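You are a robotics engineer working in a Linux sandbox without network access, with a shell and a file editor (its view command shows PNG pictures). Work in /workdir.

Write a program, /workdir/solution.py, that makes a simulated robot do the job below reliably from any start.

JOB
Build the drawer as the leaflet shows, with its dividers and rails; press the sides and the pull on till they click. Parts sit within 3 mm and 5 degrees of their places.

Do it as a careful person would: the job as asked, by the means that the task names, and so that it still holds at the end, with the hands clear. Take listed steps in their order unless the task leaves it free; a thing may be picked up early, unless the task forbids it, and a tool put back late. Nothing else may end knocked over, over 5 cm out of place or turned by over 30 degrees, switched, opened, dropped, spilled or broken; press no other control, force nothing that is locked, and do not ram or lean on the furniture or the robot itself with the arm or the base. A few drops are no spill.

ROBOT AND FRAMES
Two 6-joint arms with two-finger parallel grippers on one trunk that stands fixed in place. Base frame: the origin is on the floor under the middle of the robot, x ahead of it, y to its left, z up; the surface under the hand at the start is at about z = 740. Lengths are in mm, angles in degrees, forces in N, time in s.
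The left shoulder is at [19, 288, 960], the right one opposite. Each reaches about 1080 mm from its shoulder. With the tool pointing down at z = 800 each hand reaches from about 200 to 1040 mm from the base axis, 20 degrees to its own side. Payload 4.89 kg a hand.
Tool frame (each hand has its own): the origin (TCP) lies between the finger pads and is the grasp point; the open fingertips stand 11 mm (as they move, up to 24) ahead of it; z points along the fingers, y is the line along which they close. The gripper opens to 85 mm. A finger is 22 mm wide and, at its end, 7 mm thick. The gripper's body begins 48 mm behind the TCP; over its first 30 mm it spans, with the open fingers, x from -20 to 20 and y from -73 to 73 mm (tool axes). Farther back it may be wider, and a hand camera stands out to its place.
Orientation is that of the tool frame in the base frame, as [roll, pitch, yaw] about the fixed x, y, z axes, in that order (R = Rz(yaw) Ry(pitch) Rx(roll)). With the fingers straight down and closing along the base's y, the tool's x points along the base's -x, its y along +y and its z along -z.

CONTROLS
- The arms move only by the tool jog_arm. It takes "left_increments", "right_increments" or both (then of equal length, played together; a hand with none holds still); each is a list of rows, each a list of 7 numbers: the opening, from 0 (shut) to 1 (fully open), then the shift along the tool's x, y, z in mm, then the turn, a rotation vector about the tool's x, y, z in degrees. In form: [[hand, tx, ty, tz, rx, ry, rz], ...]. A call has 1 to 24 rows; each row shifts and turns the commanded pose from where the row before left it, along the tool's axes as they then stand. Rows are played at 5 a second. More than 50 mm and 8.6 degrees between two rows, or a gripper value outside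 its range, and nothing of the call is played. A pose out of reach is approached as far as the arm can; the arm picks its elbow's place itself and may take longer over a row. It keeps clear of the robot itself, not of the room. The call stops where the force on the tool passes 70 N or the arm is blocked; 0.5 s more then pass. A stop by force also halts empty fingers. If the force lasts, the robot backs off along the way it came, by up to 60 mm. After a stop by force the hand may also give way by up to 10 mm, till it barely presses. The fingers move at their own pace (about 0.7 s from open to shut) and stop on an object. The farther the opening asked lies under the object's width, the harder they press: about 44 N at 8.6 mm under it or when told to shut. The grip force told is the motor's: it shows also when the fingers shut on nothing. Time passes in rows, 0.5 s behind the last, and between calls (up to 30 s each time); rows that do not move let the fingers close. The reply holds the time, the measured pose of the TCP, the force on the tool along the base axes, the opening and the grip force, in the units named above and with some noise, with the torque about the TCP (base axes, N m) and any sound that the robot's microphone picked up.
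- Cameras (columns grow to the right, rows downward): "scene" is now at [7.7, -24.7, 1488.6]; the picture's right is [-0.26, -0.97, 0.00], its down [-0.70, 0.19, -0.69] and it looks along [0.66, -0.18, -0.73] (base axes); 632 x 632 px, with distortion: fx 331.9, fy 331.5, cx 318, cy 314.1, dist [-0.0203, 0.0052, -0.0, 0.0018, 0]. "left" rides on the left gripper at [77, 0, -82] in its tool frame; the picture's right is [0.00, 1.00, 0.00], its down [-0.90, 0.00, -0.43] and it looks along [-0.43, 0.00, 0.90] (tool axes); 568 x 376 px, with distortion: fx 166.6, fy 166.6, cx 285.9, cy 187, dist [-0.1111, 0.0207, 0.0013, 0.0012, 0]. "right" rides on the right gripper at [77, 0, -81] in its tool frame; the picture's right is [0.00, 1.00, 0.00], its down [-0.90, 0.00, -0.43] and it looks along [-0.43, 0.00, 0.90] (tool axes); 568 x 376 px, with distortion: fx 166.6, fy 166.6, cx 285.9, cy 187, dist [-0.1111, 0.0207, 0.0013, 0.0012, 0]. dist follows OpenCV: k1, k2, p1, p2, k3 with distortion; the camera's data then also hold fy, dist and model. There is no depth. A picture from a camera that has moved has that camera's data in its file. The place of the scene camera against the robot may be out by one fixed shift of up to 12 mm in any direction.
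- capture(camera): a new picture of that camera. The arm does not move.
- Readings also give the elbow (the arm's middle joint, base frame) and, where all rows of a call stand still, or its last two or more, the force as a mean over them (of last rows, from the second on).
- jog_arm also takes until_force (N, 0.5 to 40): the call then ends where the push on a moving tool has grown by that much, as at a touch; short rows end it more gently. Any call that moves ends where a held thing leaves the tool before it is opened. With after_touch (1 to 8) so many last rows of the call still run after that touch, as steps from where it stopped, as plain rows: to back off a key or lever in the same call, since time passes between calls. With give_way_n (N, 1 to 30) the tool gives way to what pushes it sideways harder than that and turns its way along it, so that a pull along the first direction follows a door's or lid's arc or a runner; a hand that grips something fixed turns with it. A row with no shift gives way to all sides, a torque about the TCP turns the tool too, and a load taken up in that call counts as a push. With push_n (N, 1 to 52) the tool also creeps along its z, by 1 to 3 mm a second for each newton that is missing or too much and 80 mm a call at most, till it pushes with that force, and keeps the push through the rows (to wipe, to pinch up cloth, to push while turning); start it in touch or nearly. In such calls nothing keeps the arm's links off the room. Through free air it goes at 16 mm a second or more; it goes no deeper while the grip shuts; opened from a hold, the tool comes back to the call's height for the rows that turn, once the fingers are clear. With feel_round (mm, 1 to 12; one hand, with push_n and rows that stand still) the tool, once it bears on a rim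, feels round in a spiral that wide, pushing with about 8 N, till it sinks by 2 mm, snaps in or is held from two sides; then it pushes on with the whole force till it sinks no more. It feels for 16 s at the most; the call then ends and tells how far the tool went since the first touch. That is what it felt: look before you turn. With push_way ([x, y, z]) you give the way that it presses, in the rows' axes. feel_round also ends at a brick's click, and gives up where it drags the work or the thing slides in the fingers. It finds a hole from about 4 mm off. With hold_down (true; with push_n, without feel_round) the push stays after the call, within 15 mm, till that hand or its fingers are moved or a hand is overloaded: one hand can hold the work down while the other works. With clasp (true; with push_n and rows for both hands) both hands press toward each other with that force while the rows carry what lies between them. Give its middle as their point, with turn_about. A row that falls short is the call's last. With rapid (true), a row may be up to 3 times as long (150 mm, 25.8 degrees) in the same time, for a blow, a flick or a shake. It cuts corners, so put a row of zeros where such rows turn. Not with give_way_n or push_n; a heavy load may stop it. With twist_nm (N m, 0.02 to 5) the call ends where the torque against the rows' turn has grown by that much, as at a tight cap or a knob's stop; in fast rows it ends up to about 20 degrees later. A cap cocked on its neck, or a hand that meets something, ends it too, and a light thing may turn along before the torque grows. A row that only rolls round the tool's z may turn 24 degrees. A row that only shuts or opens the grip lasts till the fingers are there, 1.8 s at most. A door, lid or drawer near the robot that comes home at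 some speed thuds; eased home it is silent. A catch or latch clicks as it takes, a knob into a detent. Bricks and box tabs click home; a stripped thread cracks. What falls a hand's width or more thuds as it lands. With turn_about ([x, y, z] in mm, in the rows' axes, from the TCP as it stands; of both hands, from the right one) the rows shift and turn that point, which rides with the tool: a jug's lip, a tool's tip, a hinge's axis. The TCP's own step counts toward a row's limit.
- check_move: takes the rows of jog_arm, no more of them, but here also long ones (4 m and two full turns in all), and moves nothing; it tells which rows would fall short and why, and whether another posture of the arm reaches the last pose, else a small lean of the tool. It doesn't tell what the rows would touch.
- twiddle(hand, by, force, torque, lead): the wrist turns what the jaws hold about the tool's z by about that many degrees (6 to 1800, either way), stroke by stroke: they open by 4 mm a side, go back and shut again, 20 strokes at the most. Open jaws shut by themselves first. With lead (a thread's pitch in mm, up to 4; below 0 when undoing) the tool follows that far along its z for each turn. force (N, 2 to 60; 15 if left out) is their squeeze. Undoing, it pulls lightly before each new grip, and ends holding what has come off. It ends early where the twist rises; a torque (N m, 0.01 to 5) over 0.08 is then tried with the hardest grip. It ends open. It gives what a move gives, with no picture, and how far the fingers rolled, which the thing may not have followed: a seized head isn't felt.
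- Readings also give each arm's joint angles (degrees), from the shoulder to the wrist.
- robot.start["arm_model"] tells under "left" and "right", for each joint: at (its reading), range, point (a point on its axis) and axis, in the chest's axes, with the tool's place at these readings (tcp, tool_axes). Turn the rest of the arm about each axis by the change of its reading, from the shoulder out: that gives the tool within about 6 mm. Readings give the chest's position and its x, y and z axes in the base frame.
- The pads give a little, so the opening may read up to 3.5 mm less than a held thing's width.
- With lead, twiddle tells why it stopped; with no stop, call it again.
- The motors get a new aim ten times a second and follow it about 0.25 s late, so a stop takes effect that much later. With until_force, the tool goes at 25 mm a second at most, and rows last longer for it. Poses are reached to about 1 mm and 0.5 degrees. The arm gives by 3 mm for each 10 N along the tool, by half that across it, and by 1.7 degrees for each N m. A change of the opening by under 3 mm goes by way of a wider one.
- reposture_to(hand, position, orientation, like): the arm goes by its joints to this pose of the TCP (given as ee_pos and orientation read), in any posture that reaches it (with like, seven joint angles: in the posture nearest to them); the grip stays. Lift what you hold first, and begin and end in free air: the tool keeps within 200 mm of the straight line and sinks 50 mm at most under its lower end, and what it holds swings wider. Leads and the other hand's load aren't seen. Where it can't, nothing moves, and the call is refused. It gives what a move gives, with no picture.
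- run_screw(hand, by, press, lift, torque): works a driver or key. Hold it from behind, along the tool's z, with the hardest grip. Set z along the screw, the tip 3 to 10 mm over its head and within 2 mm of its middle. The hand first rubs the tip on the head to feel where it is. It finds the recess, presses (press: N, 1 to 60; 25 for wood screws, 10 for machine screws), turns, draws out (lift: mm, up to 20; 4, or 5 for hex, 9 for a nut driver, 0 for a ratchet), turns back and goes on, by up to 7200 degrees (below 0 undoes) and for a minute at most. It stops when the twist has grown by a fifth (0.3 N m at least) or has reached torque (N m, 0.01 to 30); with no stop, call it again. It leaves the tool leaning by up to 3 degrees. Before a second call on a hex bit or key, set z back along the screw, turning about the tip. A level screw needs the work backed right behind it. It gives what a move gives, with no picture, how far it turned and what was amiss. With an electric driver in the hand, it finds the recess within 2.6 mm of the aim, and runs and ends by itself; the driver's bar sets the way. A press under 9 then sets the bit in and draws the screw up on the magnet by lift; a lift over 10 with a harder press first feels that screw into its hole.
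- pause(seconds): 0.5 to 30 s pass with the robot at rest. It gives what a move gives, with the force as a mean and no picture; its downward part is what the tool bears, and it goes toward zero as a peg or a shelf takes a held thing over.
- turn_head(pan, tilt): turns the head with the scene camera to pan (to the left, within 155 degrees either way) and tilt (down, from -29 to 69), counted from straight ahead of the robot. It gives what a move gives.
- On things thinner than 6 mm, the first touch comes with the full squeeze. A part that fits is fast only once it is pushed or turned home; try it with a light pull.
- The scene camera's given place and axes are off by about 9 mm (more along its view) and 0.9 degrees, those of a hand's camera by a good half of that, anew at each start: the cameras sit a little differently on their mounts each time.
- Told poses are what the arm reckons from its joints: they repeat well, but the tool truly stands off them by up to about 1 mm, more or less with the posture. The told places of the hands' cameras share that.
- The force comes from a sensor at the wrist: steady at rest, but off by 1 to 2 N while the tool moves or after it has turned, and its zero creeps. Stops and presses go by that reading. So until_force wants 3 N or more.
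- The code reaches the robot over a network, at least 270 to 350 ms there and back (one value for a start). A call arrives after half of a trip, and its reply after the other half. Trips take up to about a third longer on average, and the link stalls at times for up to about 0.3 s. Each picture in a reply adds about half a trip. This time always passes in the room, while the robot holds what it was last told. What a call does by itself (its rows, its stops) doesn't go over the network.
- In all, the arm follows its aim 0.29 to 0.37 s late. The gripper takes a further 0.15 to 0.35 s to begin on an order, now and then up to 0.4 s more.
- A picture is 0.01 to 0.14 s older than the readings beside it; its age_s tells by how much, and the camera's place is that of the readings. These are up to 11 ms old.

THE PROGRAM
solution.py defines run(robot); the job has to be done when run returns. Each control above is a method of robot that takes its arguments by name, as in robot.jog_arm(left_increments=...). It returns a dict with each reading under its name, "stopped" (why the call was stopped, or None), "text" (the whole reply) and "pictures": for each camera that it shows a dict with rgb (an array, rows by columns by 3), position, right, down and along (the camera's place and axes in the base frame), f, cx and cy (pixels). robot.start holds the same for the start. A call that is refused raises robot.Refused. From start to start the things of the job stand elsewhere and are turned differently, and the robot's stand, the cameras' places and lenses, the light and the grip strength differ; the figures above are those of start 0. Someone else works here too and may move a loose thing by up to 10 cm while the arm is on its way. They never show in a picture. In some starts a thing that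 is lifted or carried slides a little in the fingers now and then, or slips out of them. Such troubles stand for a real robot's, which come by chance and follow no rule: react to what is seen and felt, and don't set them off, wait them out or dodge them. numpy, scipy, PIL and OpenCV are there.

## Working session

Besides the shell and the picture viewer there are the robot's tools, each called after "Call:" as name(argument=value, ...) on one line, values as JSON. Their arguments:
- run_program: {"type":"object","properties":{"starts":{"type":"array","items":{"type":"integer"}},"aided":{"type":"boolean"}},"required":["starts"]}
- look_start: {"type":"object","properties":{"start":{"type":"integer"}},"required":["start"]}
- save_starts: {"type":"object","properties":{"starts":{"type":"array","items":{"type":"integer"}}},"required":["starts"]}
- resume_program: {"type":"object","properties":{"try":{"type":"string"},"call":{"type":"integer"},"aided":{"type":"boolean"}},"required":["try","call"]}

Start 0 reads:
time_s: 0.0
left_ee_pos: [545.7, 128.2, 993.5]
left_orientation: [179.9, 0.0, 179.9]
left_force: [0.0, 0.0, 0.0]
left_wrist_torque: [0.0, 0.0, 0.0]
left_finger_gap: 85.2
left_grip_force: 0.1
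left_joint angles: [17.3, 11.5, 0.0, 99.5, 111.0, 90.0, 17.3]
left_elbow: [139.0, 387.8, 1376.0]
right_ee_pos: [595.0, -316.7, 1018.3]
right_orientation: [180.0, -0.1, -180.0]
right_force: [0.0, 0.0, 0.0]
right_wrist_torque: [0.0, 0.0, 0.0]
right_finger_gap: 85.2
right_grip_force: 0.0
right_joint angles: [-3.3, 7.6, 0.0, 100.4, 107.9, 90.0, -3.3]
right_elbow: [115.9, -416.1, 1380.9]
chest position: [0.1, 0.0, 960.2]
chest axes: [[1.0, -0.0004, 0.0], [0.0004, 1.0, 0.0], [0.0, 0.0, 1.0]]
head pan, tilt: [-14.8, 46.7]
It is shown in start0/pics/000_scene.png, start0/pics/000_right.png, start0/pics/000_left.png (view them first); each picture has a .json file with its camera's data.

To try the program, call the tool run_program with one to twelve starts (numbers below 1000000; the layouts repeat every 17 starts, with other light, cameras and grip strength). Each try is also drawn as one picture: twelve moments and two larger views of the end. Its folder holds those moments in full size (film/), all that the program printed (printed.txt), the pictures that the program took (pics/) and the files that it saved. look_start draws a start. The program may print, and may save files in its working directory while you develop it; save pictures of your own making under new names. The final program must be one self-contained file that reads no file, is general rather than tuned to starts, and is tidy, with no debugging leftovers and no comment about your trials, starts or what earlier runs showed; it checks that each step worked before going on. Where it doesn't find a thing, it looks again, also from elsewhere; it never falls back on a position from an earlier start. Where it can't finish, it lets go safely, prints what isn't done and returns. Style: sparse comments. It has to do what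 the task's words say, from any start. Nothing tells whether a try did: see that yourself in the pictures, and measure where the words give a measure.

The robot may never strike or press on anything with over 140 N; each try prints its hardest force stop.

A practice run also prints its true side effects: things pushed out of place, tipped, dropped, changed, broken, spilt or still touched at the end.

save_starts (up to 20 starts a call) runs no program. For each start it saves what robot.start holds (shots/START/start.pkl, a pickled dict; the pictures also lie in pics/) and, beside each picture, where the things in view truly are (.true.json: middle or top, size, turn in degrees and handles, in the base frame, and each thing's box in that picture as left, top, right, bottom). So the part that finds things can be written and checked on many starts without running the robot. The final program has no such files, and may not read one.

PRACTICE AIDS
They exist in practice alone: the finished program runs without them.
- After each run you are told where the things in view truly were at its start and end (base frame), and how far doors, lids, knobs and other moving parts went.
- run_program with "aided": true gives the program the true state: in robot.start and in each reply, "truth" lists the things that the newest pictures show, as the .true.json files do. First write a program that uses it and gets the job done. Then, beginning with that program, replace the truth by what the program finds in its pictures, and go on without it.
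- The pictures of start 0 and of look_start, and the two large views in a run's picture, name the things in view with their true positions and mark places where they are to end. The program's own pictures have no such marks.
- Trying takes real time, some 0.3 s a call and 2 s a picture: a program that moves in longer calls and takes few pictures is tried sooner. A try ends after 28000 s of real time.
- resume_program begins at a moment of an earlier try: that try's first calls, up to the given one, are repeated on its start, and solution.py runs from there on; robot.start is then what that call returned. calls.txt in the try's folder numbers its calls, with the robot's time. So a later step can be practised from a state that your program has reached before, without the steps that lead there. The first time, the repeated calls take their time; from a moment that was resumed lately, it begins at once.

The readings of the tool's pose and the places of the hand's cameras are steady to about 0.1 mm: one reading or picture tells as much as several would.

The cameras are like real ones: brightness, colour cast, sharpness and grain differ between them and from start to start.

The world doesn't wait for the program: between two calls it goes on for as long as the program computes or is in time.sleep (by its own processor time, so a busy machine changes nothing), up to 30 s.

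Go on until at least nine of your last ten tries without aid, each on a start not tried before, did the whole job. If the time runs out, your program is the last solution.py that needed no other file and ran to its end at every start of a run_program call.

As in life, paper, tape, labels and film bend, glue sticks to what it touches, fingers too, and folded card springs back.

```bash
cd /workdir; ls -laR . | head -50; cat start0/pics/*.json; nproc; free -g; python3 -c "import numpy, scipy, cv2, PIL; print(numpy.__version__, scipy.__version__, cv2.__version__, PIL.__version__)"; python3 --version
```

```text
.:
total 16
drwxr-xr-x  4 agent agent 4096 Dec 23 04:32 .
drwxr-xr-x 22 root  root  4096 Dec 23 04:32 ..
drwxr-xr-x  2 agent agent 4096 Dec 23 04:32 pics
drwxr-xr-x  3 agent agent 4096 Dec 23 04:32 start0

./pics:
total 8
drwxr-xr-x 2 agent agent 4096 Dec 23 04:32 .
drwxr-xr-x 4 agent agent 4096 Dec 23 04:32 ..

./start0:
total 12
drwxr-xr-x 3 agent agent 4096 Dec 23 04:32 .
drwxr-xr-x 4 agent agent 4096 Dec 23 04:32 ..
drwxr-xr-x 2 agent agent 4096 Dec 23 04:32 pics

./start0/pics:
total 1060
drwxr-xr-x 2 agent agent   4096 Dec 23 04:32 .
drwxr-xr-x 3 agent agent   4096 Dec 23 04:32 ..
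-rw-r--r-- 1 agent agent    272 Jan  1  1970 000_left.json
-rw-r--r-- 1 agent agent 278370 Jan  1  1970 000_left.png
-rw-r--r-- 1 agent agent    274 Jan  1  1970 000_right.json
-rw-r--r-- 1 agent agent 269465 Jan  1  1970 000_right.png
-rw-r--r-- 1 agent agent    269 Jan  1  1970 000_scene.json
-rw-r--r-- 1 agent agent 512763 Jan  1  1970 000_scene.png
{"position": [468.5, 128.2, 1074.1], "right": [0.0021, 1.0, 0.0009], "down": [0.9029, -0.0023, 0.4298], "along": [0.4298, -0.0001, -0.9029], "f": 166.6, "cx": 285.9, "cy": 187.0, "fy": 166.6, "dist": [-0.1111, 0.0207, 0.0013, 0.0012, 0], "model": "radial", "age_s": 0.031}{"position": [517.3, -315.8, 1099.7], "right": [0.0014, 1.0, -0.0002], "down": [0.9031, -0.0012, 0.4293], "along": [0.4293, -0.0008, -0.9031], "f": 166.6, "cx": 285.9, "cy": 187.0, "fy": 166.6, "dist": [-0.1111, 0.0207, 0.0013, 0.0012, 0], "model": "radial", "age_s": 0.022}{"position": [7.7, -24.7, 1488.6], "right": [-0.2555, -0.9668, 0.0], "down": [-0.7037, 0.186, -0.6857], "along": [0.663, -0.1752, -0.7279], "f": 331.9, "cx": 318.0, "cy": 314.1, "fy": 331.5, "dist": [-0.0203, 0.0052, -0.0, 0.0018, 0], "model": "radial", "age_s": 0.034}2
               total        used        free      shared  buff/cache   available
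Mem:               3           0           3           0           0           3
Swap:              0           0           0
2.3.5 1.16.1 4.12.0 12.3.0
Python 3.13.15
```

View /workdir/start0/pics/000_scene.png

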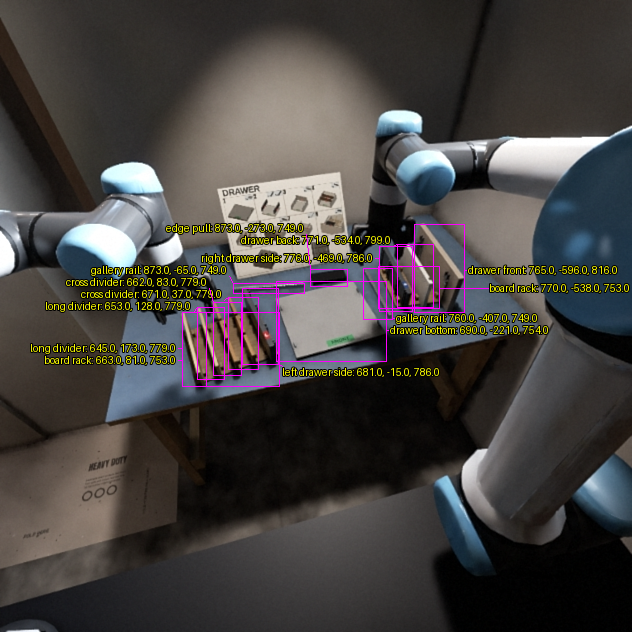

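View /workdir/start0/pics/000_right.png

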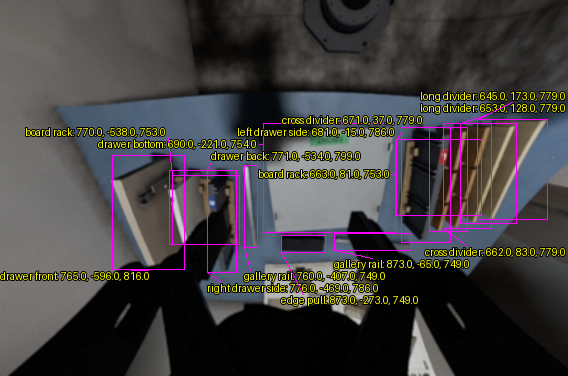

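View /workdir/start0/pics/000_left.png

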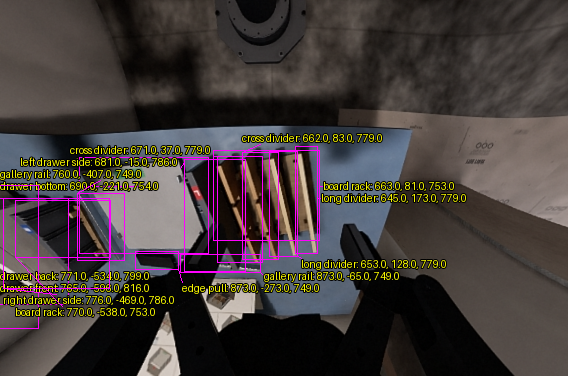

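Call:
save_starts(starts=[0,1,2,3,4,5,6,7,8,9,10,11,12,13,14,15,16])

```text
shots/0: start.pkl, pics/000_scene.true.json, pics/000_right.true.json, pics/000_left.true.json
shots/1: start.pkl, pics/000_scene.true.json, pics/000_right.true.json, pics/000_left.true.json
shots/2: start.pkl, pics/000_scene.true.json, pics/000_right.true.json, pics/000_left.true.json
shots/3: start.pkl, pics/000_scene.true.json, pics/000_right.true.json, pics/000_left.true.json
shots/4: start.pkl, pics/000_scene.true.json, pics/000_right.true.json, pics/000_left.true.json
shots/5: start.pkl, pics/000_scene.true.json, pics/000_right.true.json, pics/000_left.true.json
shots/6: start.pkl, pics/000_scene.true.json, pics/000_right.true.json, pics/000_left.true.json
shots/7: start.pkl, pics/000_scene.true.json, pics/000_right.true.json, pics/000_left.true.json
shots/8: start.pkl, pics/000_scene.true.json, pics/000_right.true.json, pics/000_left.true.json
shots/9: start.pkl, pics/000_scene.true.json, pics/000_right.true.json, pics/000_left.true.json
shots/10: start.pkl, pics/000_scene.true.json, pics/000_right.true.json, pics/000_left.true.json
shots/11: start.pkl, pics/000_scene.true.json, pics/000_right.true.json, pics/000_left.true.json
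shots/12: start.pkl, pics/000_scene.true.json, pics/000_right.true.json, pics/000_left.true.json
shots/13: start.pkl, pics/000_scene.true.json, pics/000_right.true.json, pics/000_left.true.json
shots/14: start.pkl, pics/000_scene.true.json, pics/000_right.true.json, pics/000_left.true.json
shots/15: start.pkl, pics/000_scene.true.json, pics/000_right.true.json, pics/000_left.true.json
shots/16: start.pkl, pics/000_scene.true.json, pics/000_right.true.json, pics/000_left.true.json
```

```bash
cd /workdir; cat shots/0/pics/000_scene.true.json; echo; python3 -c "
import pickle
s=pickle.load(open('shots/0/start.pkl','rb'))
for k,v in s.items():
    if k=='pictures':
        for c,p in v.items(): print(c,{a:(b if a!='rgb' else b.shape) for a,b in p.items()})
    else: print(k,':',v)
"; ls shots/0/pics
```

```text
{"time_s": 0.0, "things": [{"name": "drawer bottom", "centre": [690.0, -221.0, 754.0], "size": [270.0, 250.0, 28.0], "yaw": -86.0, "tilt": 0, "foot_top_z": [740.0, 768.0], "box": [276, 281, 386, 361]}, {"name": "drawer back", "centre": [771.0, -534.0, 799.0], "size": [241.0, 12.0, 100.0], "yaw": -5.0, "tilt": 0, "foot_top_z": [749.0, 849.0], "box": [397, 244, 433, 307]}, {"name": "drawer front", "centre": [765.0, -596.0, 816.0], "size": [300.0, 34.0, 134.0], "yaw": -5.0, "tilt": 0, "foot_top_z": [749.0, 883.0], "box": [414, 224, 464, 312]}, {"name": "cross divider", "centre": [671.0, 37.0, 779.0], "size": [241.0, 8.0, 60.0], "yaw": 11.0, "tilt": 0, "foot_top_z": [749.0, 809.0], "box": [228, 297, 258, 369]}, {"name": "long divider", "centre": [653.0, 128.0, 779.0], "size": [228.0, 8.0, 60.0], "yaw": 11.0, "tilt": 0, "foot_top_z": [749.0, 809.0], "box": [197, 307, 224, 379]}, {"name": "cross divider", "centre": [662.0, 83.0, 779.0], "size": [241.0, 8.0, 60.0], "yaw":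 11.0, "tilt": 0, "foot_top_z": [749.0, 809.0], "box": [213, 302, 241, 375]}, {"name": "long divider", "centre": [645.0, 173.0, 779.0], "size": [228.0, 8.0, 60.0], "yaw": 11.0, "tilt": 0, "foot_top_z": [749.0, 809.0], "box": [182, 312, 206, 386]}, {"name": "gallery rail", "centre": [873.0, -65.0, 749.0], "size": [10.0, 237.0, 18.0], "yaw": 171.0, "tilt": 0, "foot_top_z": [740.0, 758.0], "box": [233, 283, 304, 293]}, {"name": "gallery rail", "centre": [760.0, -407.0, 749.0], "size": [10.0, 237.0, 18.0], "yaw": -91.0, "tilt": 0, "foot_top_z": [740.0, 758.0], "box": [363, 268, 392, 319]}, {"name": "left drawer side", "centre": [681.0, -15.0, 786.0], "size": [20.0, 250.0, 75.0], "yaw": -79.0, "tilt": 0, "foot_top_z": [749.0, 824.0], "box": [242, 288, 278, 364]}, {"name": "right drawer side", "centre": [776.0, -469.0, 786.0], "size": [20.0, 250.0, 75.0], "yaw": -95.0, "tilt": 0, "foot_top_z": [749.0, 824.0], "box": [379, 246, 412, 311]}, {"name": "edge pull", "centre": [873.0, -273.0, 749.0], "size": [120.0, 46.0, 19.0], "yaw": -92.0, "tilt": 0, "foot_top_z": [740.0, 759.0], "box": [310, 269, 347, 286]}, {"name": "board rack", "centre": [663.0, 81.0, 753.0], "size": [232.0, 200.0, 27.0], "yaw": -79.0, "tilt": 0, "foot_top_z": [740.0, 767.0], "box": [182, 312, 279, 386]}, {"name": "board rack", "centre": [770.0, -538.0, 753.0], "size": [176.0, 200.0, 27.0], "yaw": -95.0, "tilt": 0, "foot_top_z": [740.0, 767.0], "box": [378, 266, 439, 308]}]}
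stopped : None
text : time_s: 0.0
left_ee_pos: [545.7, 128.2, 993.5]
left_orientation: [179.9, 0.0, 179.9]
left_force: [0.0, 0.0, 0.0]
left_wrist_torque: [0.0, 0.0, 0.0]
left_finger_gap: 85.2
left_grip_force: 0.1
left_joint angles: [17.3, 11.5, 0.0, 99.5, 111.0, 90.0, 17.3]
left_elbow: [139.0, 387.8, 1376.0]
right_ee_pos: [595.0, -316.7, 1018.3]
right_orientation: [180.0, -0.1, -180.0]
right_force: [0.0, 0.0, 0.0]
right_wrist_torque: [0.0, 0.0, 0.0]
right_finger_gap: 85.2
right_grip_force: 0.0
right_joint angles: [-3.3, 7.6, 0.0, 100.4, 107.9, 90.0, -3.3]
right_elbow: [115.9, -416.1, 1380.9]
chest position: [0.1, 0.0, 960.2]
chest axes: [[1.0, -0.0004, 0.0], [0.0004, 1.0, 0.0], [0.0, 0.0, 1.0]]
head pan, tilt: [-14.8, 46.7]
time_s : 0.0
left_ee_pos : [545.7, 128.2, 993.5]
left_orientation : [179.9, 0.0, 179.9]
left_force : [0.0, 0.0, 0.0]
left_wrist_torque : [0.0, 0.0, 0.0]
left_finger_gap : 85.2
left_grip_force : 0.1
left_joint angles : [17.3, 11.5, 0.0, 99.5, 111.0, 90.0, 17.3]
left_elbow : [139.0, 387.8, 1376.0]
right_ee_pos : [595.0, -316.7, 1018.3]
right_orientation : [180.0, -0.1, -180.0]
right_force : [0.0, 0.0, 0.0]
right_wrist_torque : [0.0, 0.0, 0.0]
right_finger_gap : 85.2
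right_grip_force : 0.0
right_joint angles : [-3.3, 7.6, 0.0, 100.4, 107.9, 90.0, -3.3]
right_elbow : [115.9, -416.1, 1380.9]
chest position : [0.1, 0.0, 960.2]
chest axes : [[1.0, -0.0004, 0.0], [0.0004, 1.0, 0.0], [0.0, 0.0, 1.0]]
head pan, tilt : [-14.8, 46.7]
scene {'position': array([   7.7,  -24.7, 1488.6]), 'right': array([-0.2555, -0.9668,  0.    ]), 'down': array([-0.7037,  0.186 , -0.6857]), 'along': array([ 0.663 , -0.1752, -0.7279]), 'f': 331.9, 'cx': 318.0, 'cy': 314.1, 'fy': 331.5, 'dist': array([-0.0203,  0.0052, -0.    ,  0.0018,  0.    ]), 'model': 'radial', 'age_s': 0.034, 'rgb': (632, 632, 3)}
right {'position': array([ 517.3, -315.8, 1099.7]), 'right': array([ 1.4e-03,  1.0e+00, -2.0e-04]), 'down': array([ 0.9031, -0.0012,  0.4293]), 'along': array([ 4.293e-01, -8.000e-04, -9.031e-01]), 'f': 166.6, 'cx': 285.9, 'cy': 187.0, 'fy': 166.6, 'dist': array([-0.1111,  0.0207,  0.0013,  0.0012,  0.    ]), 'model': 'radial', 'age_s': 0.022, 'rgb': (376, 568, 3)}
left {'position': array([ 468.5,  128.2, 1074.1]), 'right': array([2.1e-03, 1.0e+00, 9.0e-04]), 'down': array([ 0.9029, -0.0023,  0.4298]), 'along': array([ 4.298e-01, -1.000e-04, -9.029e-01]), 'f': 166.6, 'cx': 285.9, 'cy': 187.0, 'fy': 166.6, 'dist': array([-0.1111,  0.0207,  0.0013,  0.0012,  0.    ]), 'model': 'radial', 'age_s': 0.031, 'rgb': (376, 568, 3)}
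arm_model : {'left': {'at': [17.34, 11.53, 0.0, 99.53, 111.03, 90.04, 17.26], 'range': [[-170.0, 170.0], [-95.0, 112.0], [0.0, 0.0], [2.0, 164.0], [-66.0, 273.0], [-170.0, 170.0], [-175.0, 175.0]], 'point': [[60.0, 420.0, 0.0], [18.9, 288.3, 0.0], [18.9, 288.3, 0.0], [139.0, 388.0, 416.4], [488.2, 279.0, 275.6], [450.3, 157.8, 275.6], [545.7, 128.0, 175.5]], 'axis': [[0.0, 0.0, -1.0], [0.298, 0.9546, 0.0], [0.0, 0.0, 0.0], [0.298, 0.9546, 0.0], [-0.298, -0.9546, 0.0], [0.9546, -0.298, -0.0006], [0.0004, -0.0009, 1.0]], 'slides': [False, False, False, False, False, False, False], 'tcp': [545.7, 128.2, 33.5], 'tool_axes': [[-1.0, 0.0013, 0.0004], [0.0013, 1.0, 0.0009], [-0.0004, 0.0009, -1.0]]}, 'right': {'at': [-3.27, 7.55, 0.0, 100.4, 107.9, 90.0, -3.26], 'range': [[-170.0, 170.0], [-95.0, 112.0], [0.0, 0.0], [2.0, 164.0], [-66.0, 273.0], [-170.0, 170.0], [-175.0, 175.0]], 'point': [[60.0, -420.0, 0.0], [67.9, -282.2, 0.0], [67.9, -282.2, 0.0], [116.2, -416.2, 421.3], [488.5, -437.5, 300.5], [495.7, -310.7, 300.5], [595.5, -316.4, 200.4]], 'axis': [[0.0, 0.0, 1.0], [0.0571, 0.9984, 0.0], [0.0, 0.0, 0.0], [0.0571, 0.9984, 0.0], [-0.0571, -0.9984, 0.0], [-0.9984, 0.0571, 0.001], [-0.001, 0.0001, -1.0]], 'slides': [False, False, False, False, False, False, False], 'tcp': [595.3, -316.4, 58.3], 'tool_axes': [[-1.0, 0.0002, 0.001], [0.0002, 1.0, 0.0001], [-0.001, 0.0001, -1.0]]}}
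000_left.json
000_left.png
000_left.true.json
000_right.json
000_right.png
000_right.true.json
000_scene.json
000_scene.png
000_scene.true.json
```

```bash
cd /workdir; mkdir -p view; python3 -c "
from PIL import Image
im=Image.open('shots/0/pics/000_scene.png').crop((160,150,490,400)).resize((1320,1000),Image.LANCZOS); im.save('view/a.png')
W=Image.new('RGB',(4*480,4*380))
for i in range(16):
    W.paste(Image.open(f'shots/{i+1}/pics/000_scene.png').crop((76,100,556,480)),((i%4)*480,(i//4)*380))
W.save('view/b.png')
"
python3 - <<'E'
import json
for i in range(17):
    d=json.load(open(f'/workdir/shots/{i}/pics/000_scene.true.json'))
    print(i)
    for t in d['things']: print('   ',t['name'],t['centre'],t['size'],t['yaw'],t['tilt'],t['foot_top_z'])
E
```

```text
0
    drawer bottom [690.0, -221.0, 754.0] [270.0, 250.0, 28.0] -86.0 0 [740.0, 768.0]
    drawer back [771.0, -534.0, 799.0] [241.0, 12.0, 100.0] -5.0 0 [749.0, 849.0]
    drawer front [765.0, -596.0, 816.0] [300.0, 34.0, 134.0] -5.0 0 [749.0, 883.0]
    cross divider [671.0, 37.0, 779.0] [241.0, 8.0, 60.0] 11.0 0 [749.0, 809.0]
    long divider [653.0, 128.0, 779.0] [228.0, 8.0, 60.0] 11.0 0 [749.0, 809.0]
    cross divider [662.0, 83.0, 779.0] [241.0, 8.0, 60.0] 11.0 0 [749.0, 809.0]
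    long divider [645.0, 173.0, 779.0] [228.0, 8.0, 60.0] 11.0 0 [749.0, 809.0]
    gallery rail [873.0, -65.0, 749.0] [10.0, 237.0, 18.0] 171.0 0 [740.0, 758.0]
    gallery rail [760.0, -407.0, 749.0] [10.0, 237.0, 18.0] -91.0 0 [740.0, 758.0]
    left drawer side [681.0, -15.0, 786.0] [20.0, 250.0, 75.0] -79.0 0 [749.0, 824.0]
    right drawer side [776.0, -469.0, 786.0] [20.0, 250.0, 75.0] -95.0 0 [749.0, 824.0]
    edge pull [873.0, -273.0, 749.0] [120.0, 46.0, 19.0] -92.0 0 [740.0, 759.0]
    board rack [663.0, 81.0, 753.0] [232.0, 200.0, 27.0] -79.0 0 [740.0, 767.0]
    board rack [770.0, -538.0, 753.0] [176.0, 200.0, 27.0] -95.0 0 [740.0, 767.0]
1
    drawer bottom [660.0, -205.0, 754.0] [270.0, 250.0, 28.0] -97.0 0 [740.0, 768.0]
    drawer back [710.0, -529.0, 799.0] [241.0, 12.0, 100.0] 1.0 0 [749.0, 849.0]
    drawer front [711.0, -591.0, 816.0] [300.0, 34.0, 134.0] 1.0 0 [749.0, 883.0]
    cross divider [675.0, 100.0, 779.0] [241.0, 8.0, 60.0] -1.0 0 [749.0, 809.0]
    long divider [676.0, 192.0, 779.0] [228.0, 8.0, 60.0] -1.0 0 [749.0, 809.0]
    cross divider [675.0, 146.0, 779.0] [241.0, 8.0, 60.0] -1.0 0 [749.0, 809.0]
    long divider [676.0, 238.0, 779.0] [228.0, 8.0, 60.0] -1.0 0 [749.0, 809.0]
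    gallery rail [883.0, 183.0, 749.0] [10.0, 237.0, 18.0] -28.0 0 [740.0, 758.0]
    gallery rail [879.0, -344.0, 749.0] [10.0, 237.0, 18.0] 179.0 0 [740.0, 758.0]
    left drawer side [674.0, 47.0, 786.0] [20.0, 250.0, 75.0] -91.0 0 [749.0, 824.0]
    right drawer side [709.0, -464.0, 786.0] [20.0, 250.0, 75.0] -89.0 0 [749.0, 824.0]
    edge pull [848.0, -110.0, 749.0] [120.0, 46.0, 19.0] -96.0 0 [740.0, 759.0]
    board rack [675.0, 144.0, 753.0] [232.0, 200.0, 27.0] -91.0 0 [740.0, 767.0]
2
    drawer bottom [678.0, -168.0, 754.0] [270.0, 250.0, 28.0] -178.0 0 [740.0, 768.0]
    drawer back [713.0, -550.0, 799.0] [241.0, 12.0, 100.0] -17.0 0 [749.0, 849.0]
    drawer front [695.0, -610.0, 816.0] [300.0, 34.0, 134.0] -17.0 0 [749.0, 883.0]
    cross divider [702.0, 75.0, 779.0] [241.0, 8.0, 60.0] 7.0 0 [749.0, 809.0]
    long divider [691.0, 166.0, 779.0] [228.0, 8.0, 60.0] 7.0 0 [749.0, 809.0]
    cross divider [697.0, 120.0, 779.0] [241.0, 8.0, 60.0] 7.0 0 [749.0, 809.0]
    long divider [685.0, 212.0, 779.0] [228.0, 8.0, 60.0] 7.0 0 [749.0, 809.0]
    gallery rail [900.0, 18.0, 749.0] [10.0, 237.0, 18.0] 9.0 0 [740.0, 758.0]
    gallery rail [958.0, -332.0, 749.0] [10.0, 237.0, 18.0] 2.0 0 [740.0, 758.0]
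    left drawer side [709.0, 22.0, 786.0] [20.0, 250.0, 75.0] -83.0 0 [749.0, 824.0]
    right drawer side [685.0, -341.0, 777.0] [20.0, 250.0, 75.0] -94.0 0 [740.0, 815.0]
    edge pull [897.0, -216.0, 749.0] [120.0, 46.0, 19.0] -98.0 0 [740.0, 759.0]
    board rack [697.0, 118.0, 753.0] [232.0, 200.0, 27.0] -83.0 0 [740.0, 767.0]
    board rack [712.0, -554.0, 753.0] [176.0, 200.0, 27.0] -107.0 0 [740.0, 767.0]
3
    drawer bottom [680.0, -111.0, 754.0] [270.0, 250.0, 28.0] -99.0 0 [740.0, 768.0]
    drawer back [698.0, -432.0, 799.0] [241.0, 12.0, 100.0] 1.0 0 [749.0, 849.0]
    drawer front [699.0, -494.0, 816.0] [300.0, 34.0, 134.0] 1.0 0 [749.0, 883.0]
    cross divider [692.0, 137.0, 779.0] [241.0, 8.0, 60.0] 1.0 0 [749.0, 809.0]
    long divider [691.0, 229.0, 779.0] [228.0, 8.0, 60.0] 1.0 0 [749.0, 809.0]
    cross divider [691.0, 183.0, 779.0] [241.0, 8.0, 60.0] 1.0 0 [749.0, 809.0]
    long divider [690.0, 275.0, 779.0] [228.0, 8.0, 60.0] 1.0 0 [749.0, 809.0]
    gallery rail [885.0, 64.0, 749.0] [10.0, 237.0, 18.0] 10.0 0 [740.0, 758.0]
    gallery rail [905.0, -410.0, 749.0] [10.0, 237.0, 18.0] 11.0 0 [740.0, 758.0]
    left drawer side [693.0, 84.0, 786.0] [20.0, 250.0, 75.0] -89.0 0 [749.0, 824.0]
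    right drawer side [696.0, -367.0, 786.0] [20.0, 250.0, 75.0] -89.0 0 [749.0, 824.0]
    edge pull [896.0, -182.0, 749.0] [120.0, 46.0, 19.0] -71.0 0 [740.0, 759.0]
    board rack [691.0, 181.0, 753.0] [232.0, 200.0, 27.0] -89.0 0 [740.0, 767.0]
4
    drawer bottom [720.0, -177.0, 754.0] [270.0, 250.0, 28.0] -9.0 0 [740.0, 768.0]
    drawer back [725.0, -544.0, 799.0] [241.0, 12.0, 100.0] 13.0 0 [749.0, 849.0]
    drawer front [739.0, -605.0, 816.0] [300.0, 34.0, 134.0] 13.0 0 [749.0, 883.0]
    cross divider [768.0, 86.0, 779.0] [241.0, 8.0, 60.0] 2.0 0 [749.0, 809.0]
    long divider [764.0, 178.0, 779.0] [228.0, 8.0, 60.0] 2.0 0 [749.0, 809.0]
    cross divider [766.0, 132.0, 779.0] [241.0, 8.0, 60.0] 2.0 0 [749.0, 809.0]
    long divider [762.0, 224.0, 779.0] [228.0, 8.0, 60.0] 2.0 0 [749.0, 809.0]
    gallery rail [953.0, 16.0, 749.0] [10.0, 237.0, 18.0] 14.0 0 [740.0, 758.0]
    gallery rail [931.0, -412.0, 749.0] [10.0, 237.0, 18.0] -7.0 0 [740.0, 758.0]
    left drawer side [770.0, 33.0, 786.0] [20.0, 250.0, 75.0] -88.0 0 [749.0, 824.0]
    right drawer side [771.0, -375.0, 777.0] [20.0, 250.0, 75.0] 103.0 0 [740.0, 815.0]
    edge pull [960.0, -215.0, 749.0] [120.0, 46.0, 19.0] -96.0 0 [740.0, 759.0]
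    board rack [766.0, 130.0, 753.0] [232.0, 200.0, 27.0] -88.0 0 [740.0, 767.0]
    board rack [726.0, -548.0, 753.0] [176.0, 200.0, 27.0] -77.0 0 [740.0, 767.0]
5
    drawer bottom [642.0, -121.0, 754.0] [270.0, 250.0, 28.0] 90.0 0 [740.0, 768.0]
    drawer back [662.0, -452.0, 799.0] [241.0, 12.0, 100.0] 25.0 0 [749.0, 849.0]
    drawer front [689.0, -508.0, 816.0] [300.0, 34.0, 134.0] 25.0 0 [749.0, 883.0]
    cross divider [680.0, 122.0, 779.0] [241.0, 8.0, 60.0] -5.0 0 [749.0, 809.0]
    long divider [688.0, 214.0, 779.0] [228.0, 8.0, 60.0] -5.0 0 [749.0, 809.0]
    cross divider [684.0, 168.0, 779.0] [241.0, 8.0, 60.0] -5.0 0 [749.0, 809.0]
    long divider [692.0, 260.0, 779.0] [228.0, 8.0, 60.0] -5.0 0 [749.0, 809.0]
    gallery rail [848.0, 64.0, 749.0] [10.0, 237.0, 18.0] 10.0 0 [740.0, 758.0]
    gallery rail [897.0, -416.0, 749.0] [10.0, 237.0, 18.0] -6.0 0 [740.0, 758.0]
    left drawer side [675.0, 69.0, 786.0] [20.0, 250.0, 75.0] -95.0 0 [749.0, 824.0]
    right drawer side [635.0, -393.0, 786.0] [20.0, 250.0, 75.0] -65.0 0 [749.0, 824.0]
    edge pull [867.0, -149.0, 749.0] [120.0, 46.0, 19.0] 132.0 0 [740.0, 759.0]
    board rack [684.0, 166.0, 753.0] [232.0, 200.0, 27.0] -95.0 0 [740.0, 767.0]
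    board rack [664.0, -456.0, 753.0] [176.0, 200.0, 27.0] -65.0 0 [740.0, 767.0]
6
    drawer bottom [714.0, -159.0, 754.0] [270.0, 250.0, 28.0] -84.0 0 [740.0, 768.0]
    drawer back [743.0, -465.0, 799.0] [241.0, 12.0, 100.0] -6.0 0 [749.0, 849.0]
    drawer front [736.0, -527.0, 816.0] [300.0, 34.0, 134.0] -6.0 0 [749.0, 883.0]
    cross divider [736.0, 135.0, 779.0] [241.0, 8.0, 60.0] 2.0 0 [749.0, 809.0]
    long divider [733.0, 227.0, 779.0] [228.0, 8.0, 60.0] 2.0 0 [749.0, 809.0]
    cross divider [734.0, 181.0, 779.0] [241.0, 8.0, 60.0] 2.0 0 [749.0, 809.0]
    long divider [732.0, 273.0, 779.0] [228.0, 8.0, 60.0] 2.0 0 [749.0, 809.0]
    gallery rail [936.0, -24.0, 749.0] [10.0, 237.0, 18.0] -15.0 0 [740.0, 758.0]
    gallery rail [769.0, -330.0, 749.0] [10.0, 237.0, 18.0] -91.0 0 [740.0, 758.0]
    left drawer side [738.0, 82.0, 786.0] [20.0, 250.0, 75.0] -88.0 0 [749.0, 824.0]
    right drawer side [750.0, -400.0, 786.0] [20.0, 250.0, 75.0] -96.0 0 [749.0, 824.0]
    edge pull [911.0, -227.0, 749.0] [120.0, 46.0, 19.0] -96.0 0 [740.0, 759.0]
    board rack [735.0, 179.0, 753.0] [232.0, 200.0, 27.0] -88.0 0 [740.0, 767.0]
    board rack [742.0, -469.0, 753.0] [176.0, 200.0, 27.0] -96.0 0 [740.0, 767.0]
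7
    drawer bottom [712.0, -250.0, 754.0] [270.0, 250.0, 28.0] 6.0 0 [740.0, 768.0]
    drawer back [750.0, -505.0, 799.0] [241.0, 12.0, 100.0] 0.0 0 [749.0, 849.0]
    drawer front [817.0, -666.0, 807.0] [300.0, 34.0, 134.0] 3.0 0 [740.0, 874.0]
    cross divider [716.0, 87.0, 779.0] [241.0, 8.0, 60.0] -2.0 0 [749.0, 809.0]
    long divider [719.0, 179.0, 779.0] [228.0, 8.0, 60.0] -2.0 0 [749.0, 809.0]
    cross divider [717.0, 133.0, 779.0] [241.0, 8.0, 60.0] -2.0 0 [749.0, 809.0]
    long divider [720.0, 225.0, 779.0] [228.0, 8.0, 60.0] -2.0 0 [749.0, 809.0]
    gallery rail [875.0, 39.0, 749.0] [10.0, 237.0, 18.0] -1.0 0 [740.0, 758.0]
    gallery rail [910.0, -385.0, 749.0] [10.0, 237.0, 18.0] 177.0 0 [740.0, 758.0]
    left drawer side [689.0, -48.0, 777.0] [20.0, 250.0, 75.0] -88.0 0 [740.0, 815.0]
    right drawer side [750.0, -440.0, 786.0] [20.0, 250.0, 75.0] -90.0 0 [749.0, 824.0]
    edge pull [935.0, -121.0, 749.0] [120.0, 46.0, 19.0] -89.0 0 [740.0, 759.0]
    board rack [750.0, -509.0, 753.0] [176.0, 200.0, 27.0] -90.0 0 [740.0, 767.0]
    board rack [717.0, 131.0, 753.0] [232.0, 200.0, 27.0] -92.0 0 [740.0, 767.0]
8
    drawer bottom [722.0, -254.0, 754.0] [270.0, 250.0, 28.0] -98.0 0 [740.0, 768.0]
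    drawer back [767.0, -544.0, 799.0] [241.0, 12.0, 100.0] 2.0 0 [749.0, 849.0]
    drawer front [726.0, -750.0, 807.0] [300.0, 34.0, 134.0] -19.0 0 [740.0, 874.0]
    cross divider [701.0, 17.0, 779.0] [241.0, 8.0, 60.0] 8.0 0 [749.0, 809.0]
    long divider [688.0, 108.0, 779.0] [228.0, 8.0, 60.0] 8.0 0 [749.0, 809.0]
    cross divider [695.0, 63.0, 779.0] [241.0, 8.0, 60.0] 8.0 0 [749.0, 809.0]
    long divider [682.0, 154.0, 779.0] [228.0, 8.0, 60.0] 8.0 0 [749.0, 809.0]
    gallery rail [907.0, -76.0, 749.0] [10.0, 237.0, 18.0] -5.0 0 [740.0, 758.0]
    gallery rail [981.0, -515.0, 749.0] [10.0, 237.0, 18.0] 173.0 0 [740.0, 758.0]
    left drawer side [714.0, -70.0, 777.0] [20.0, 250.0, 75.0] 92.0 0 [740.0, 815.0]
    right drawer side [765.0, -479.0, 786.0] [20.0, 250.0, 75.0] -88.0 0 [749.0, 824.0]
    edge pull [949.0, -302.0, 749.0] [120.0, 46.0, 19.0] -102.0 0 [740.0, 759.0]
    board rack [695.0, 61.0, 753.0] [232.0, 200.0, 27.0] -82.0 0 [740.0, 767.0]
    board rack [768.0, -548.0, 753.0] [176.0, 200.0, 27.0] -88.0 0 [740.0, 767.0]
9
    drawer bottom [653.0, -225.0, 754.0] [270.0, 250.0, 28.0] -96.0 0 [740.0, 768.0]
    drawer back [673.0, -488.0, 799.0] [241.0, 12.0, 100.0] -3.0 0 [749.0, 849.0]
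    drawer front [669.0, -551.0, 816.0] [300.0, 34.0, 134.0] -3.0 0 [749.0, 883.0]
    cross divider [690.0, 37.0, 779.0] [241.0, 8.0, 60.0] 5.0 0 [749.0, 809.0]
    long divider [683.0, 129.0, 779.0] [228.0, 8.0, 60.0] 5.0 0 [749.0, 809.0]
    cross divider [687.0, 83.0, 779.0] [241.0, 8.0, 60.0] 5.0 0 [749.0, 809.0]
    long divider [679.0, 175.0, 779.0] [228.0, 8.0, 60.0] 5.0 0 [749.0, 809.0]
    gallery rail [866.0, 27.0, 749.0] [10.0, 237.0, 18.0] 1.0 0 [740.0, 758.0]
    gallery rail [881.0, -462.0, 749.0] [10.0, 237.0, 18.0] 16.0 0 [740.0, 758.0]
    left drawer side [694.0, -16.0, 786.0] [20.0, 250.0, 75.0] -85.0 0 [749.0, 824.0]
    right drawer side [676.0, -424.0, 786.0] [20.0, 250.0, 75.0] -93.0 0 [749.0, 824.0]
    edge pull [863.0, -213.0, 749.0] [120.0, 46.0, 19.0] -98.0 0 [740.0, 759.0]
    board rack [687.0, 81.0, 753.0] [232.0, 200.0, 27.0] -85.0 0 [740.0, 767.0]
    board rack [673.0, -492.0, 753.0] [176.0, 200.0, 27.0] -93.0 0 [740.0, 767.0]
    drawer leaflet [1018.0, -117.0, 873.0] [420.0, 193.0, 265.0] -92.0 0 [740.0, 1005.0]
10
    drawer bottom [665.0, -196.0, 754.0] [270.0, 250.0, 28.0] 96.0 0 [740.0, 768.0]
    drawer back [638.0, -472.0, 799.0] [241.0, 12.0, 100.0] 1.0 0 [749.0, 849.0]
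    drawer front [670.0, -690.0, 807.0] [300.0, 34.0, 134.0] -155.0 0 [740.0, 874.0]
    cross divider [712.0, 56.0, 779.0] [241.0, 8.0, 60.0] 6.0 0 [749.0, 809.0]
    long divider [701.0, 147.0, 779.0] [228.0, 8.0, 60.0] 6.0 0 [749.0, 809.0]
    cross divider [707.0, 101.0, 779.0] [241.0, 8.0, 60.0] 6.0 0 [749.0, 809.0]
    long divider [696.0, 193.0, 779.0] [228.0, 8.0, 60.0] 6.0 0 [749.0, 809.0]
    gallery rail [899.0, 122.0, 749.0] [10.0, 237.0, 18.0] 173.0 0 [740.0, 758.0]
    gallery rail [869.0, -442.0, 749.0] [10.0, 237.0, 18.0] 167.0 0 [740.0, 758.0]
    left drawer side [718.0, 3.0, 786.0] [20.0, 250.0, 75.0] -84.0 0 [749.0, 824.0]
    right drawer side [636.0, -407.0, 786.0] [20.0, 250.0, 75.0] -89.0 0 [749.0, 824.0]
    edge pull [878.0, -162.0, 749.0] [120.0, 46.0, 19.0] -92.0 0 [740.0, 759.0]
    board rack [707.0, 99.0, 753.0] [232.0, 200.0, 27.0] -84.0 0 [740.0, 767.0]
    board rack [638.0, -476.0, 753.0] [176.0, 200.0, 27.0] -89.0 0 [740.0, 767.0]
11
    drawer bottom [726.0, 348.0, 754.0] [270.0, 250.0, 28.0] 35.0 0 [740.0, 768.0]
    drawer back [932.0, 194.0, 799.0] [241.0, 12.0, 100.0] 44.0 0 [749.0, 849.0]
    drawer front [975.0, 149.0, 816.0] [300.0, 34.0, 134.0] 44.0 0 [749.0, 883.0]
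    cross divider [516.0, 531.0, 779.0] [241.0, 8.0, 60.0] 48.0 0 [749.0, 809.0]
    long divider [448.0, 592.0, 779.0] [228.0, 8.0, 60.0] 48.0 0 [749.0, 809.0]
    cross divider [482.0, 562.0, 779.0] [241.0, 8.0, 60.0] 48.0 0 [749.0, 809.0]
    long divider [414.0, 623.0, 779.0] [228.0, 8.0, 60.0] 48.0 0 [749.0, 809.0]
    gallery rail [701.0, 665.0, 749.0] [10.0, 237.0, 18.0] 44.0 0 [740.0, 758.0]
    gallery rail [1022.0, 366.0, 749.0] [10.0, 237.0, 18.0] 41.0 0 [740.0, 758.0]
    left drawer side [556.0, 495.0, 786.0] [20.0, 250.0, 75.0] -42.0 0 [749.0, 824.0]
    right drawer side [887.0, 240.0, 786.0] [20.0, 250.0, 75.0] -46.0 0 [749.0, 824.0]
    edge pull [872.0, 505.0, 749.0] [120.0, 46.0, 19.0] -45.0 0 [740.0, 759.0]
    board rack [484.0, 560.0, 753.0] [232.0, 200.0, 27.0] -42.0 0 [740.0, 767.0]
12
    drawer bottom [727.0, -174.0, 754.0] [270.0, 250.0, 28.0] -83.0 0 [740.0, 768.0]
    drawer back [712.0, -451.0, 799.0] [241.0, 12.0, 100.0] 18.0 0 [749.0, 849.0]
    drawer front [731.0, -510.0, 816.0] [300.0, 34.0, 134.0] 18.0 0 [749.0, 883.0]
    cross divider [703.0, 133.0, 779.0] [241.0, 8.0, 60.0] -10.0 0 [749.0, 809.0]
    long divider [718.0, 224.0, 779.0] [228.0, 8.0, 60.0] -10.0 0 [749.0, 809.0]
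    cross divider [710.0, 179.0, 779.0] [241.0, 8.0, 60.0] -10.0 0 [749.0, 809.0]
    long divider [726.0, 269.0, 779.0] [228.0, 8.0, 60.0] -10.0 0 [749.0, 809.0]
    gallery rail [968.0, 121.0, 749.0] [10.0, 237.0, 18.0] 151.0 0 [740.0, 758.0]
    gallery rail [927.0, -361.0, 749.0] [10.0, 237.0, 18.0] 1.0 0 [740.0, 758.0]
    left drawer side [700.0, 8.0, 777.0] [20.0, 250.0, 75.0] 89.0 0 [740.0, 815.0]
    right drawer side [693.0, -389.0, 786.0] [20.0, 250.0, 75.0] -72.0 0 [749.0, 824.0]
    edge pull [927.0, -120.0, 749.0] [120.0, 46.0, 19.0] -95.0 0 [740.0, 759.0]
    board rack [710.0, 177.0, 753.0] [232.0, 200.0, 27.0] -100.0 0 [740.0, 767.0]
    board rack [713.0, -455.0, 753.0] [176.0, 200.0, 27.0] -72.0 0 [740.0, 767.0]
13
    drawer bottom [658.0, -121.0, 754.0] [270.0, 250.0, 28.0] -94.0 0 [740.0, 768.0]
    drawer back [699.0, -373.0, 799.0] [241.0, 12.0, 100.0] -6.0 0 [749.0, 849.0]
    drawer front [693.0, -435.0, 816.0] [300.0, 34.0, 134.0] -6.0 0 [749.0, 883.0]
    cross divider [652.0, 129.0, 779.0] [241.0, 8.0, 60.0] -7.0 0 [749.0, 809.0]
    long divider [664.0, 221.0, 779.0] [228.0, 8.0, 60.0] -7.0 0 [749.0, 809.0]
    cross divider [658.0, 175.0, 779.0] [241.0, 8.0, 60.0] -7.0 0 [749.0, 809.0]
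    long divider [670.0, 266.0, 779.0] [228.0, 8.0, 60.0] -7.0 0 [749.0, 809.0]
    gallery rail [878.0, 80.0, 749.0] [10.0, 237.0, 18.0] 2.0 0 [740.0, 758.0]
    gallery rail [882.0, -355.0, 749.0] [10.0, 237.0, 18.0] -2.0 0 [740.0, 758.0]
    left drawer side [666.0, 350.0, 777.0] [20.0, 250.0, 75.0] -95.0 0 [740.0, 815.0]
    right drawer side [705.0, -309.0, 786.0] [20.0, 250.0, 75.0] -96.0 0 [749.0, 824.0]
    edge pull [841.0, -125.0, 749.0] [120.0, 46.0, 19.0] -98.0 0 [740.0, 759.0]
    board rack [699.0, -377.0, 753.0] [176.0, 200.0, 27.0] -96.0 0 [740.0, 767.0]
    board rack [658.0, 173.0, 753.0] [232.0, 200.0, 27.0] -97.0 0 [740.0, 767.0]
14
    drawer bottom [715.0, -144.0, 754.0] [270.0, 250.0, 28.0] -89.0 0 [740.0, 768.0]
    drawer back [778.0, -454.0, 799.0] [241.0, 12.0, 100.0] 12.0 0 [749.0, 849.0]
    drawer front [714.0, -627.0, 807.0] [300.0, 34.0, 134.0] -4.0 0 [740.0, 874.0]
    cross divider [746.0, 97.0, 779.0] [241.0, 8.0, 60.0] 0.0 0 [749.0, 809.0]
    long divider [746.0, 189.0, 779.0] [228.0, 8.0, 60.0] 0.0 0 [749.0, 809.0]
    cross divider [746.0, 143.0, 779.0] [241.0, 8.0, 60.0] 0.0 0 [749.0, 809.0]
    long divider [746.0, 235.0, 779.0] [228.0, 8.0, 60.0] 0.0 0 [749.0, 809.0]
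    gallery rail [920.0, 52.0, 749.0] [10.0, 237.0, 18.0] 2.0 0 [740.0, 758.0]
    gallery rail [922.0, -401.0, 749.0] [10.0, 237.0, 18.0] -1.0 0 [740.0, 758.0]
    left drawer side [760.0, 336.0, 777.0] [20.0, 250.0, 75.0] 83.0 0 [740.0, 815.0]
    right drawer side [764.0, -390.0, 786.0] [20.0, 250.0, 75.0] -78.0 0 [749.0, 824.0]
    edge pull [905.0, -167.0, 749.0] [120.0, 46.0, 19.0] 95.0 0 [740.0, 759.0]
    board rack [746.0, 141.0, 753.0] [232.0, 200.0, 27.0] -90.0 0 [740.0, 767.0]
15
    drawer bottom [736.0, -186.0, 754.0] [270.0, 250.0, 28.0] -90.0 0 [740.0, 768.0]
    drawer back [720.0, -427.0, 799.0] [241.0, 12.0, 100.0] 4.0 0 [749.0, 849.0]
    drawer front [724.0, -489.0, 816.0] [300.0, 34.0, 134.0] 4.0 0 [749.0, 883.0]
    cross divider [780.0, 121.0, 779.0] [241.0, 8.0, 60.0] 3.0 0 [749.0, 809.0]
    long divider [774.0, 213.0, 779.0] [228.0, 8.0, 60.0] 3.0 0 [749.0, 809.0]
    cross divider [777.0, 167.0, 779.0] [241.0, 8.0, 60.0] 3.0 0 [749.0, 809.0]
    long divider [772.0, 259.0, 779.0] [228.0, 8.0, 60.0] 3.0 0 [749.0, 809.0]
    gallery rail [933.0, 23.0, 749.0] [10.0, 237.0, 18.0] -2.0 0 [740.0, 758.0]
    gallery rail [922.0, -385.0, 749.0] [10.0, 237.0, 18.0] -4.0 0 [740.0, 758.0]
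    left drawer side [783.0, 68.0, 786.0] [20.0, 250.0, 75.0] -87.0 0 [749.0, 824.0]
    right drawer side [701.0, -610.0, 777.0] [20.0, 250.0, 75.0] 97.0 0 [740.0, 815.0]
    edge pull [912.0, -179.0, 749.0] [120.0, 46.0, 19.0] -85.0 0 [740.0, 759.0]
    board rack [777.0, 165.0, 753.0] [232.0, 200.0, 27.0] -87.0 0 [740.0, 767.0]
    board rack [720.0, -431.0, 753.0] [176.0, 200.0, 27.0] -86.0 0 [740.0, 767.0]
16
    drawer bottom [681.0, -213.0, 754.0] [270.0, 250.0, 28.0] -85.0 0 [740.0, 768.0]
    drawer back [679.0, -507.0, 799.0] [241.0, 12.0, 100.0] -12.0 0 [749.0, 849.0]
    drawer front [666.0, -567.0, 816.0] [300.0, 34.0, 134.0] -12.0 0 [749.0, 883.0]
    cross divider [643.0, 91.0, 779.0] [241.0, 8.0, 60.0] -6.0 0 [749.0, 809.0]
    long divider [653.0, 182.0, 779.0] [228.0, 8.0, 60.0] -6.0 0 [749.0, 809.0]
    cross divider [648.0, 136.0, 779.0] [241.0, 8.0, 60.0] -6.0 0 [749.0, 809.0]
    long divider [658.0, 228.0, 779.0] [228.0, 8.0, 60.0] -6.0 0 [749.0, 809.0]
    gallery rail [867.0, -31.0, 749.0] [10.0, 237.0, 18.0] 3.0 0 [740.0, 758.0]
    gallery rail [887.0, -512.0, 749.0] [10.0, 237.0, 18.0] 175.0 0 [740.0, 758.0]
    left drawer side [638.0, 38.0, 786.0] [20.0, 250.0, 75.0] -96.0 0 [749.0, 824.0]
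    right drawer side [726.0, -687.0, 777.0] [20.0, 250.0, 75.0] 106.0 0 [740.0, 815.0]
    edge pull [902.0, -269.0, 749.0] [120.0, 46.0, 19.0] -104.0 0 [740.0, 759.0]
    board rack [678.0, -510.0, 753.0] [176.0, 200.0, 27.0] -102.0 0 [740.0, 767.0]
    board rack [648.0, 134.0, 753.0] [232.0, 200.0, 27.0] -96.0 0 [740.0, 767.0]
    drawer leaflet [1064.0, -252.0, 873.0] [420.0, 193.0, 265.0] -87.0 0 [740.0, 1005.0]
```

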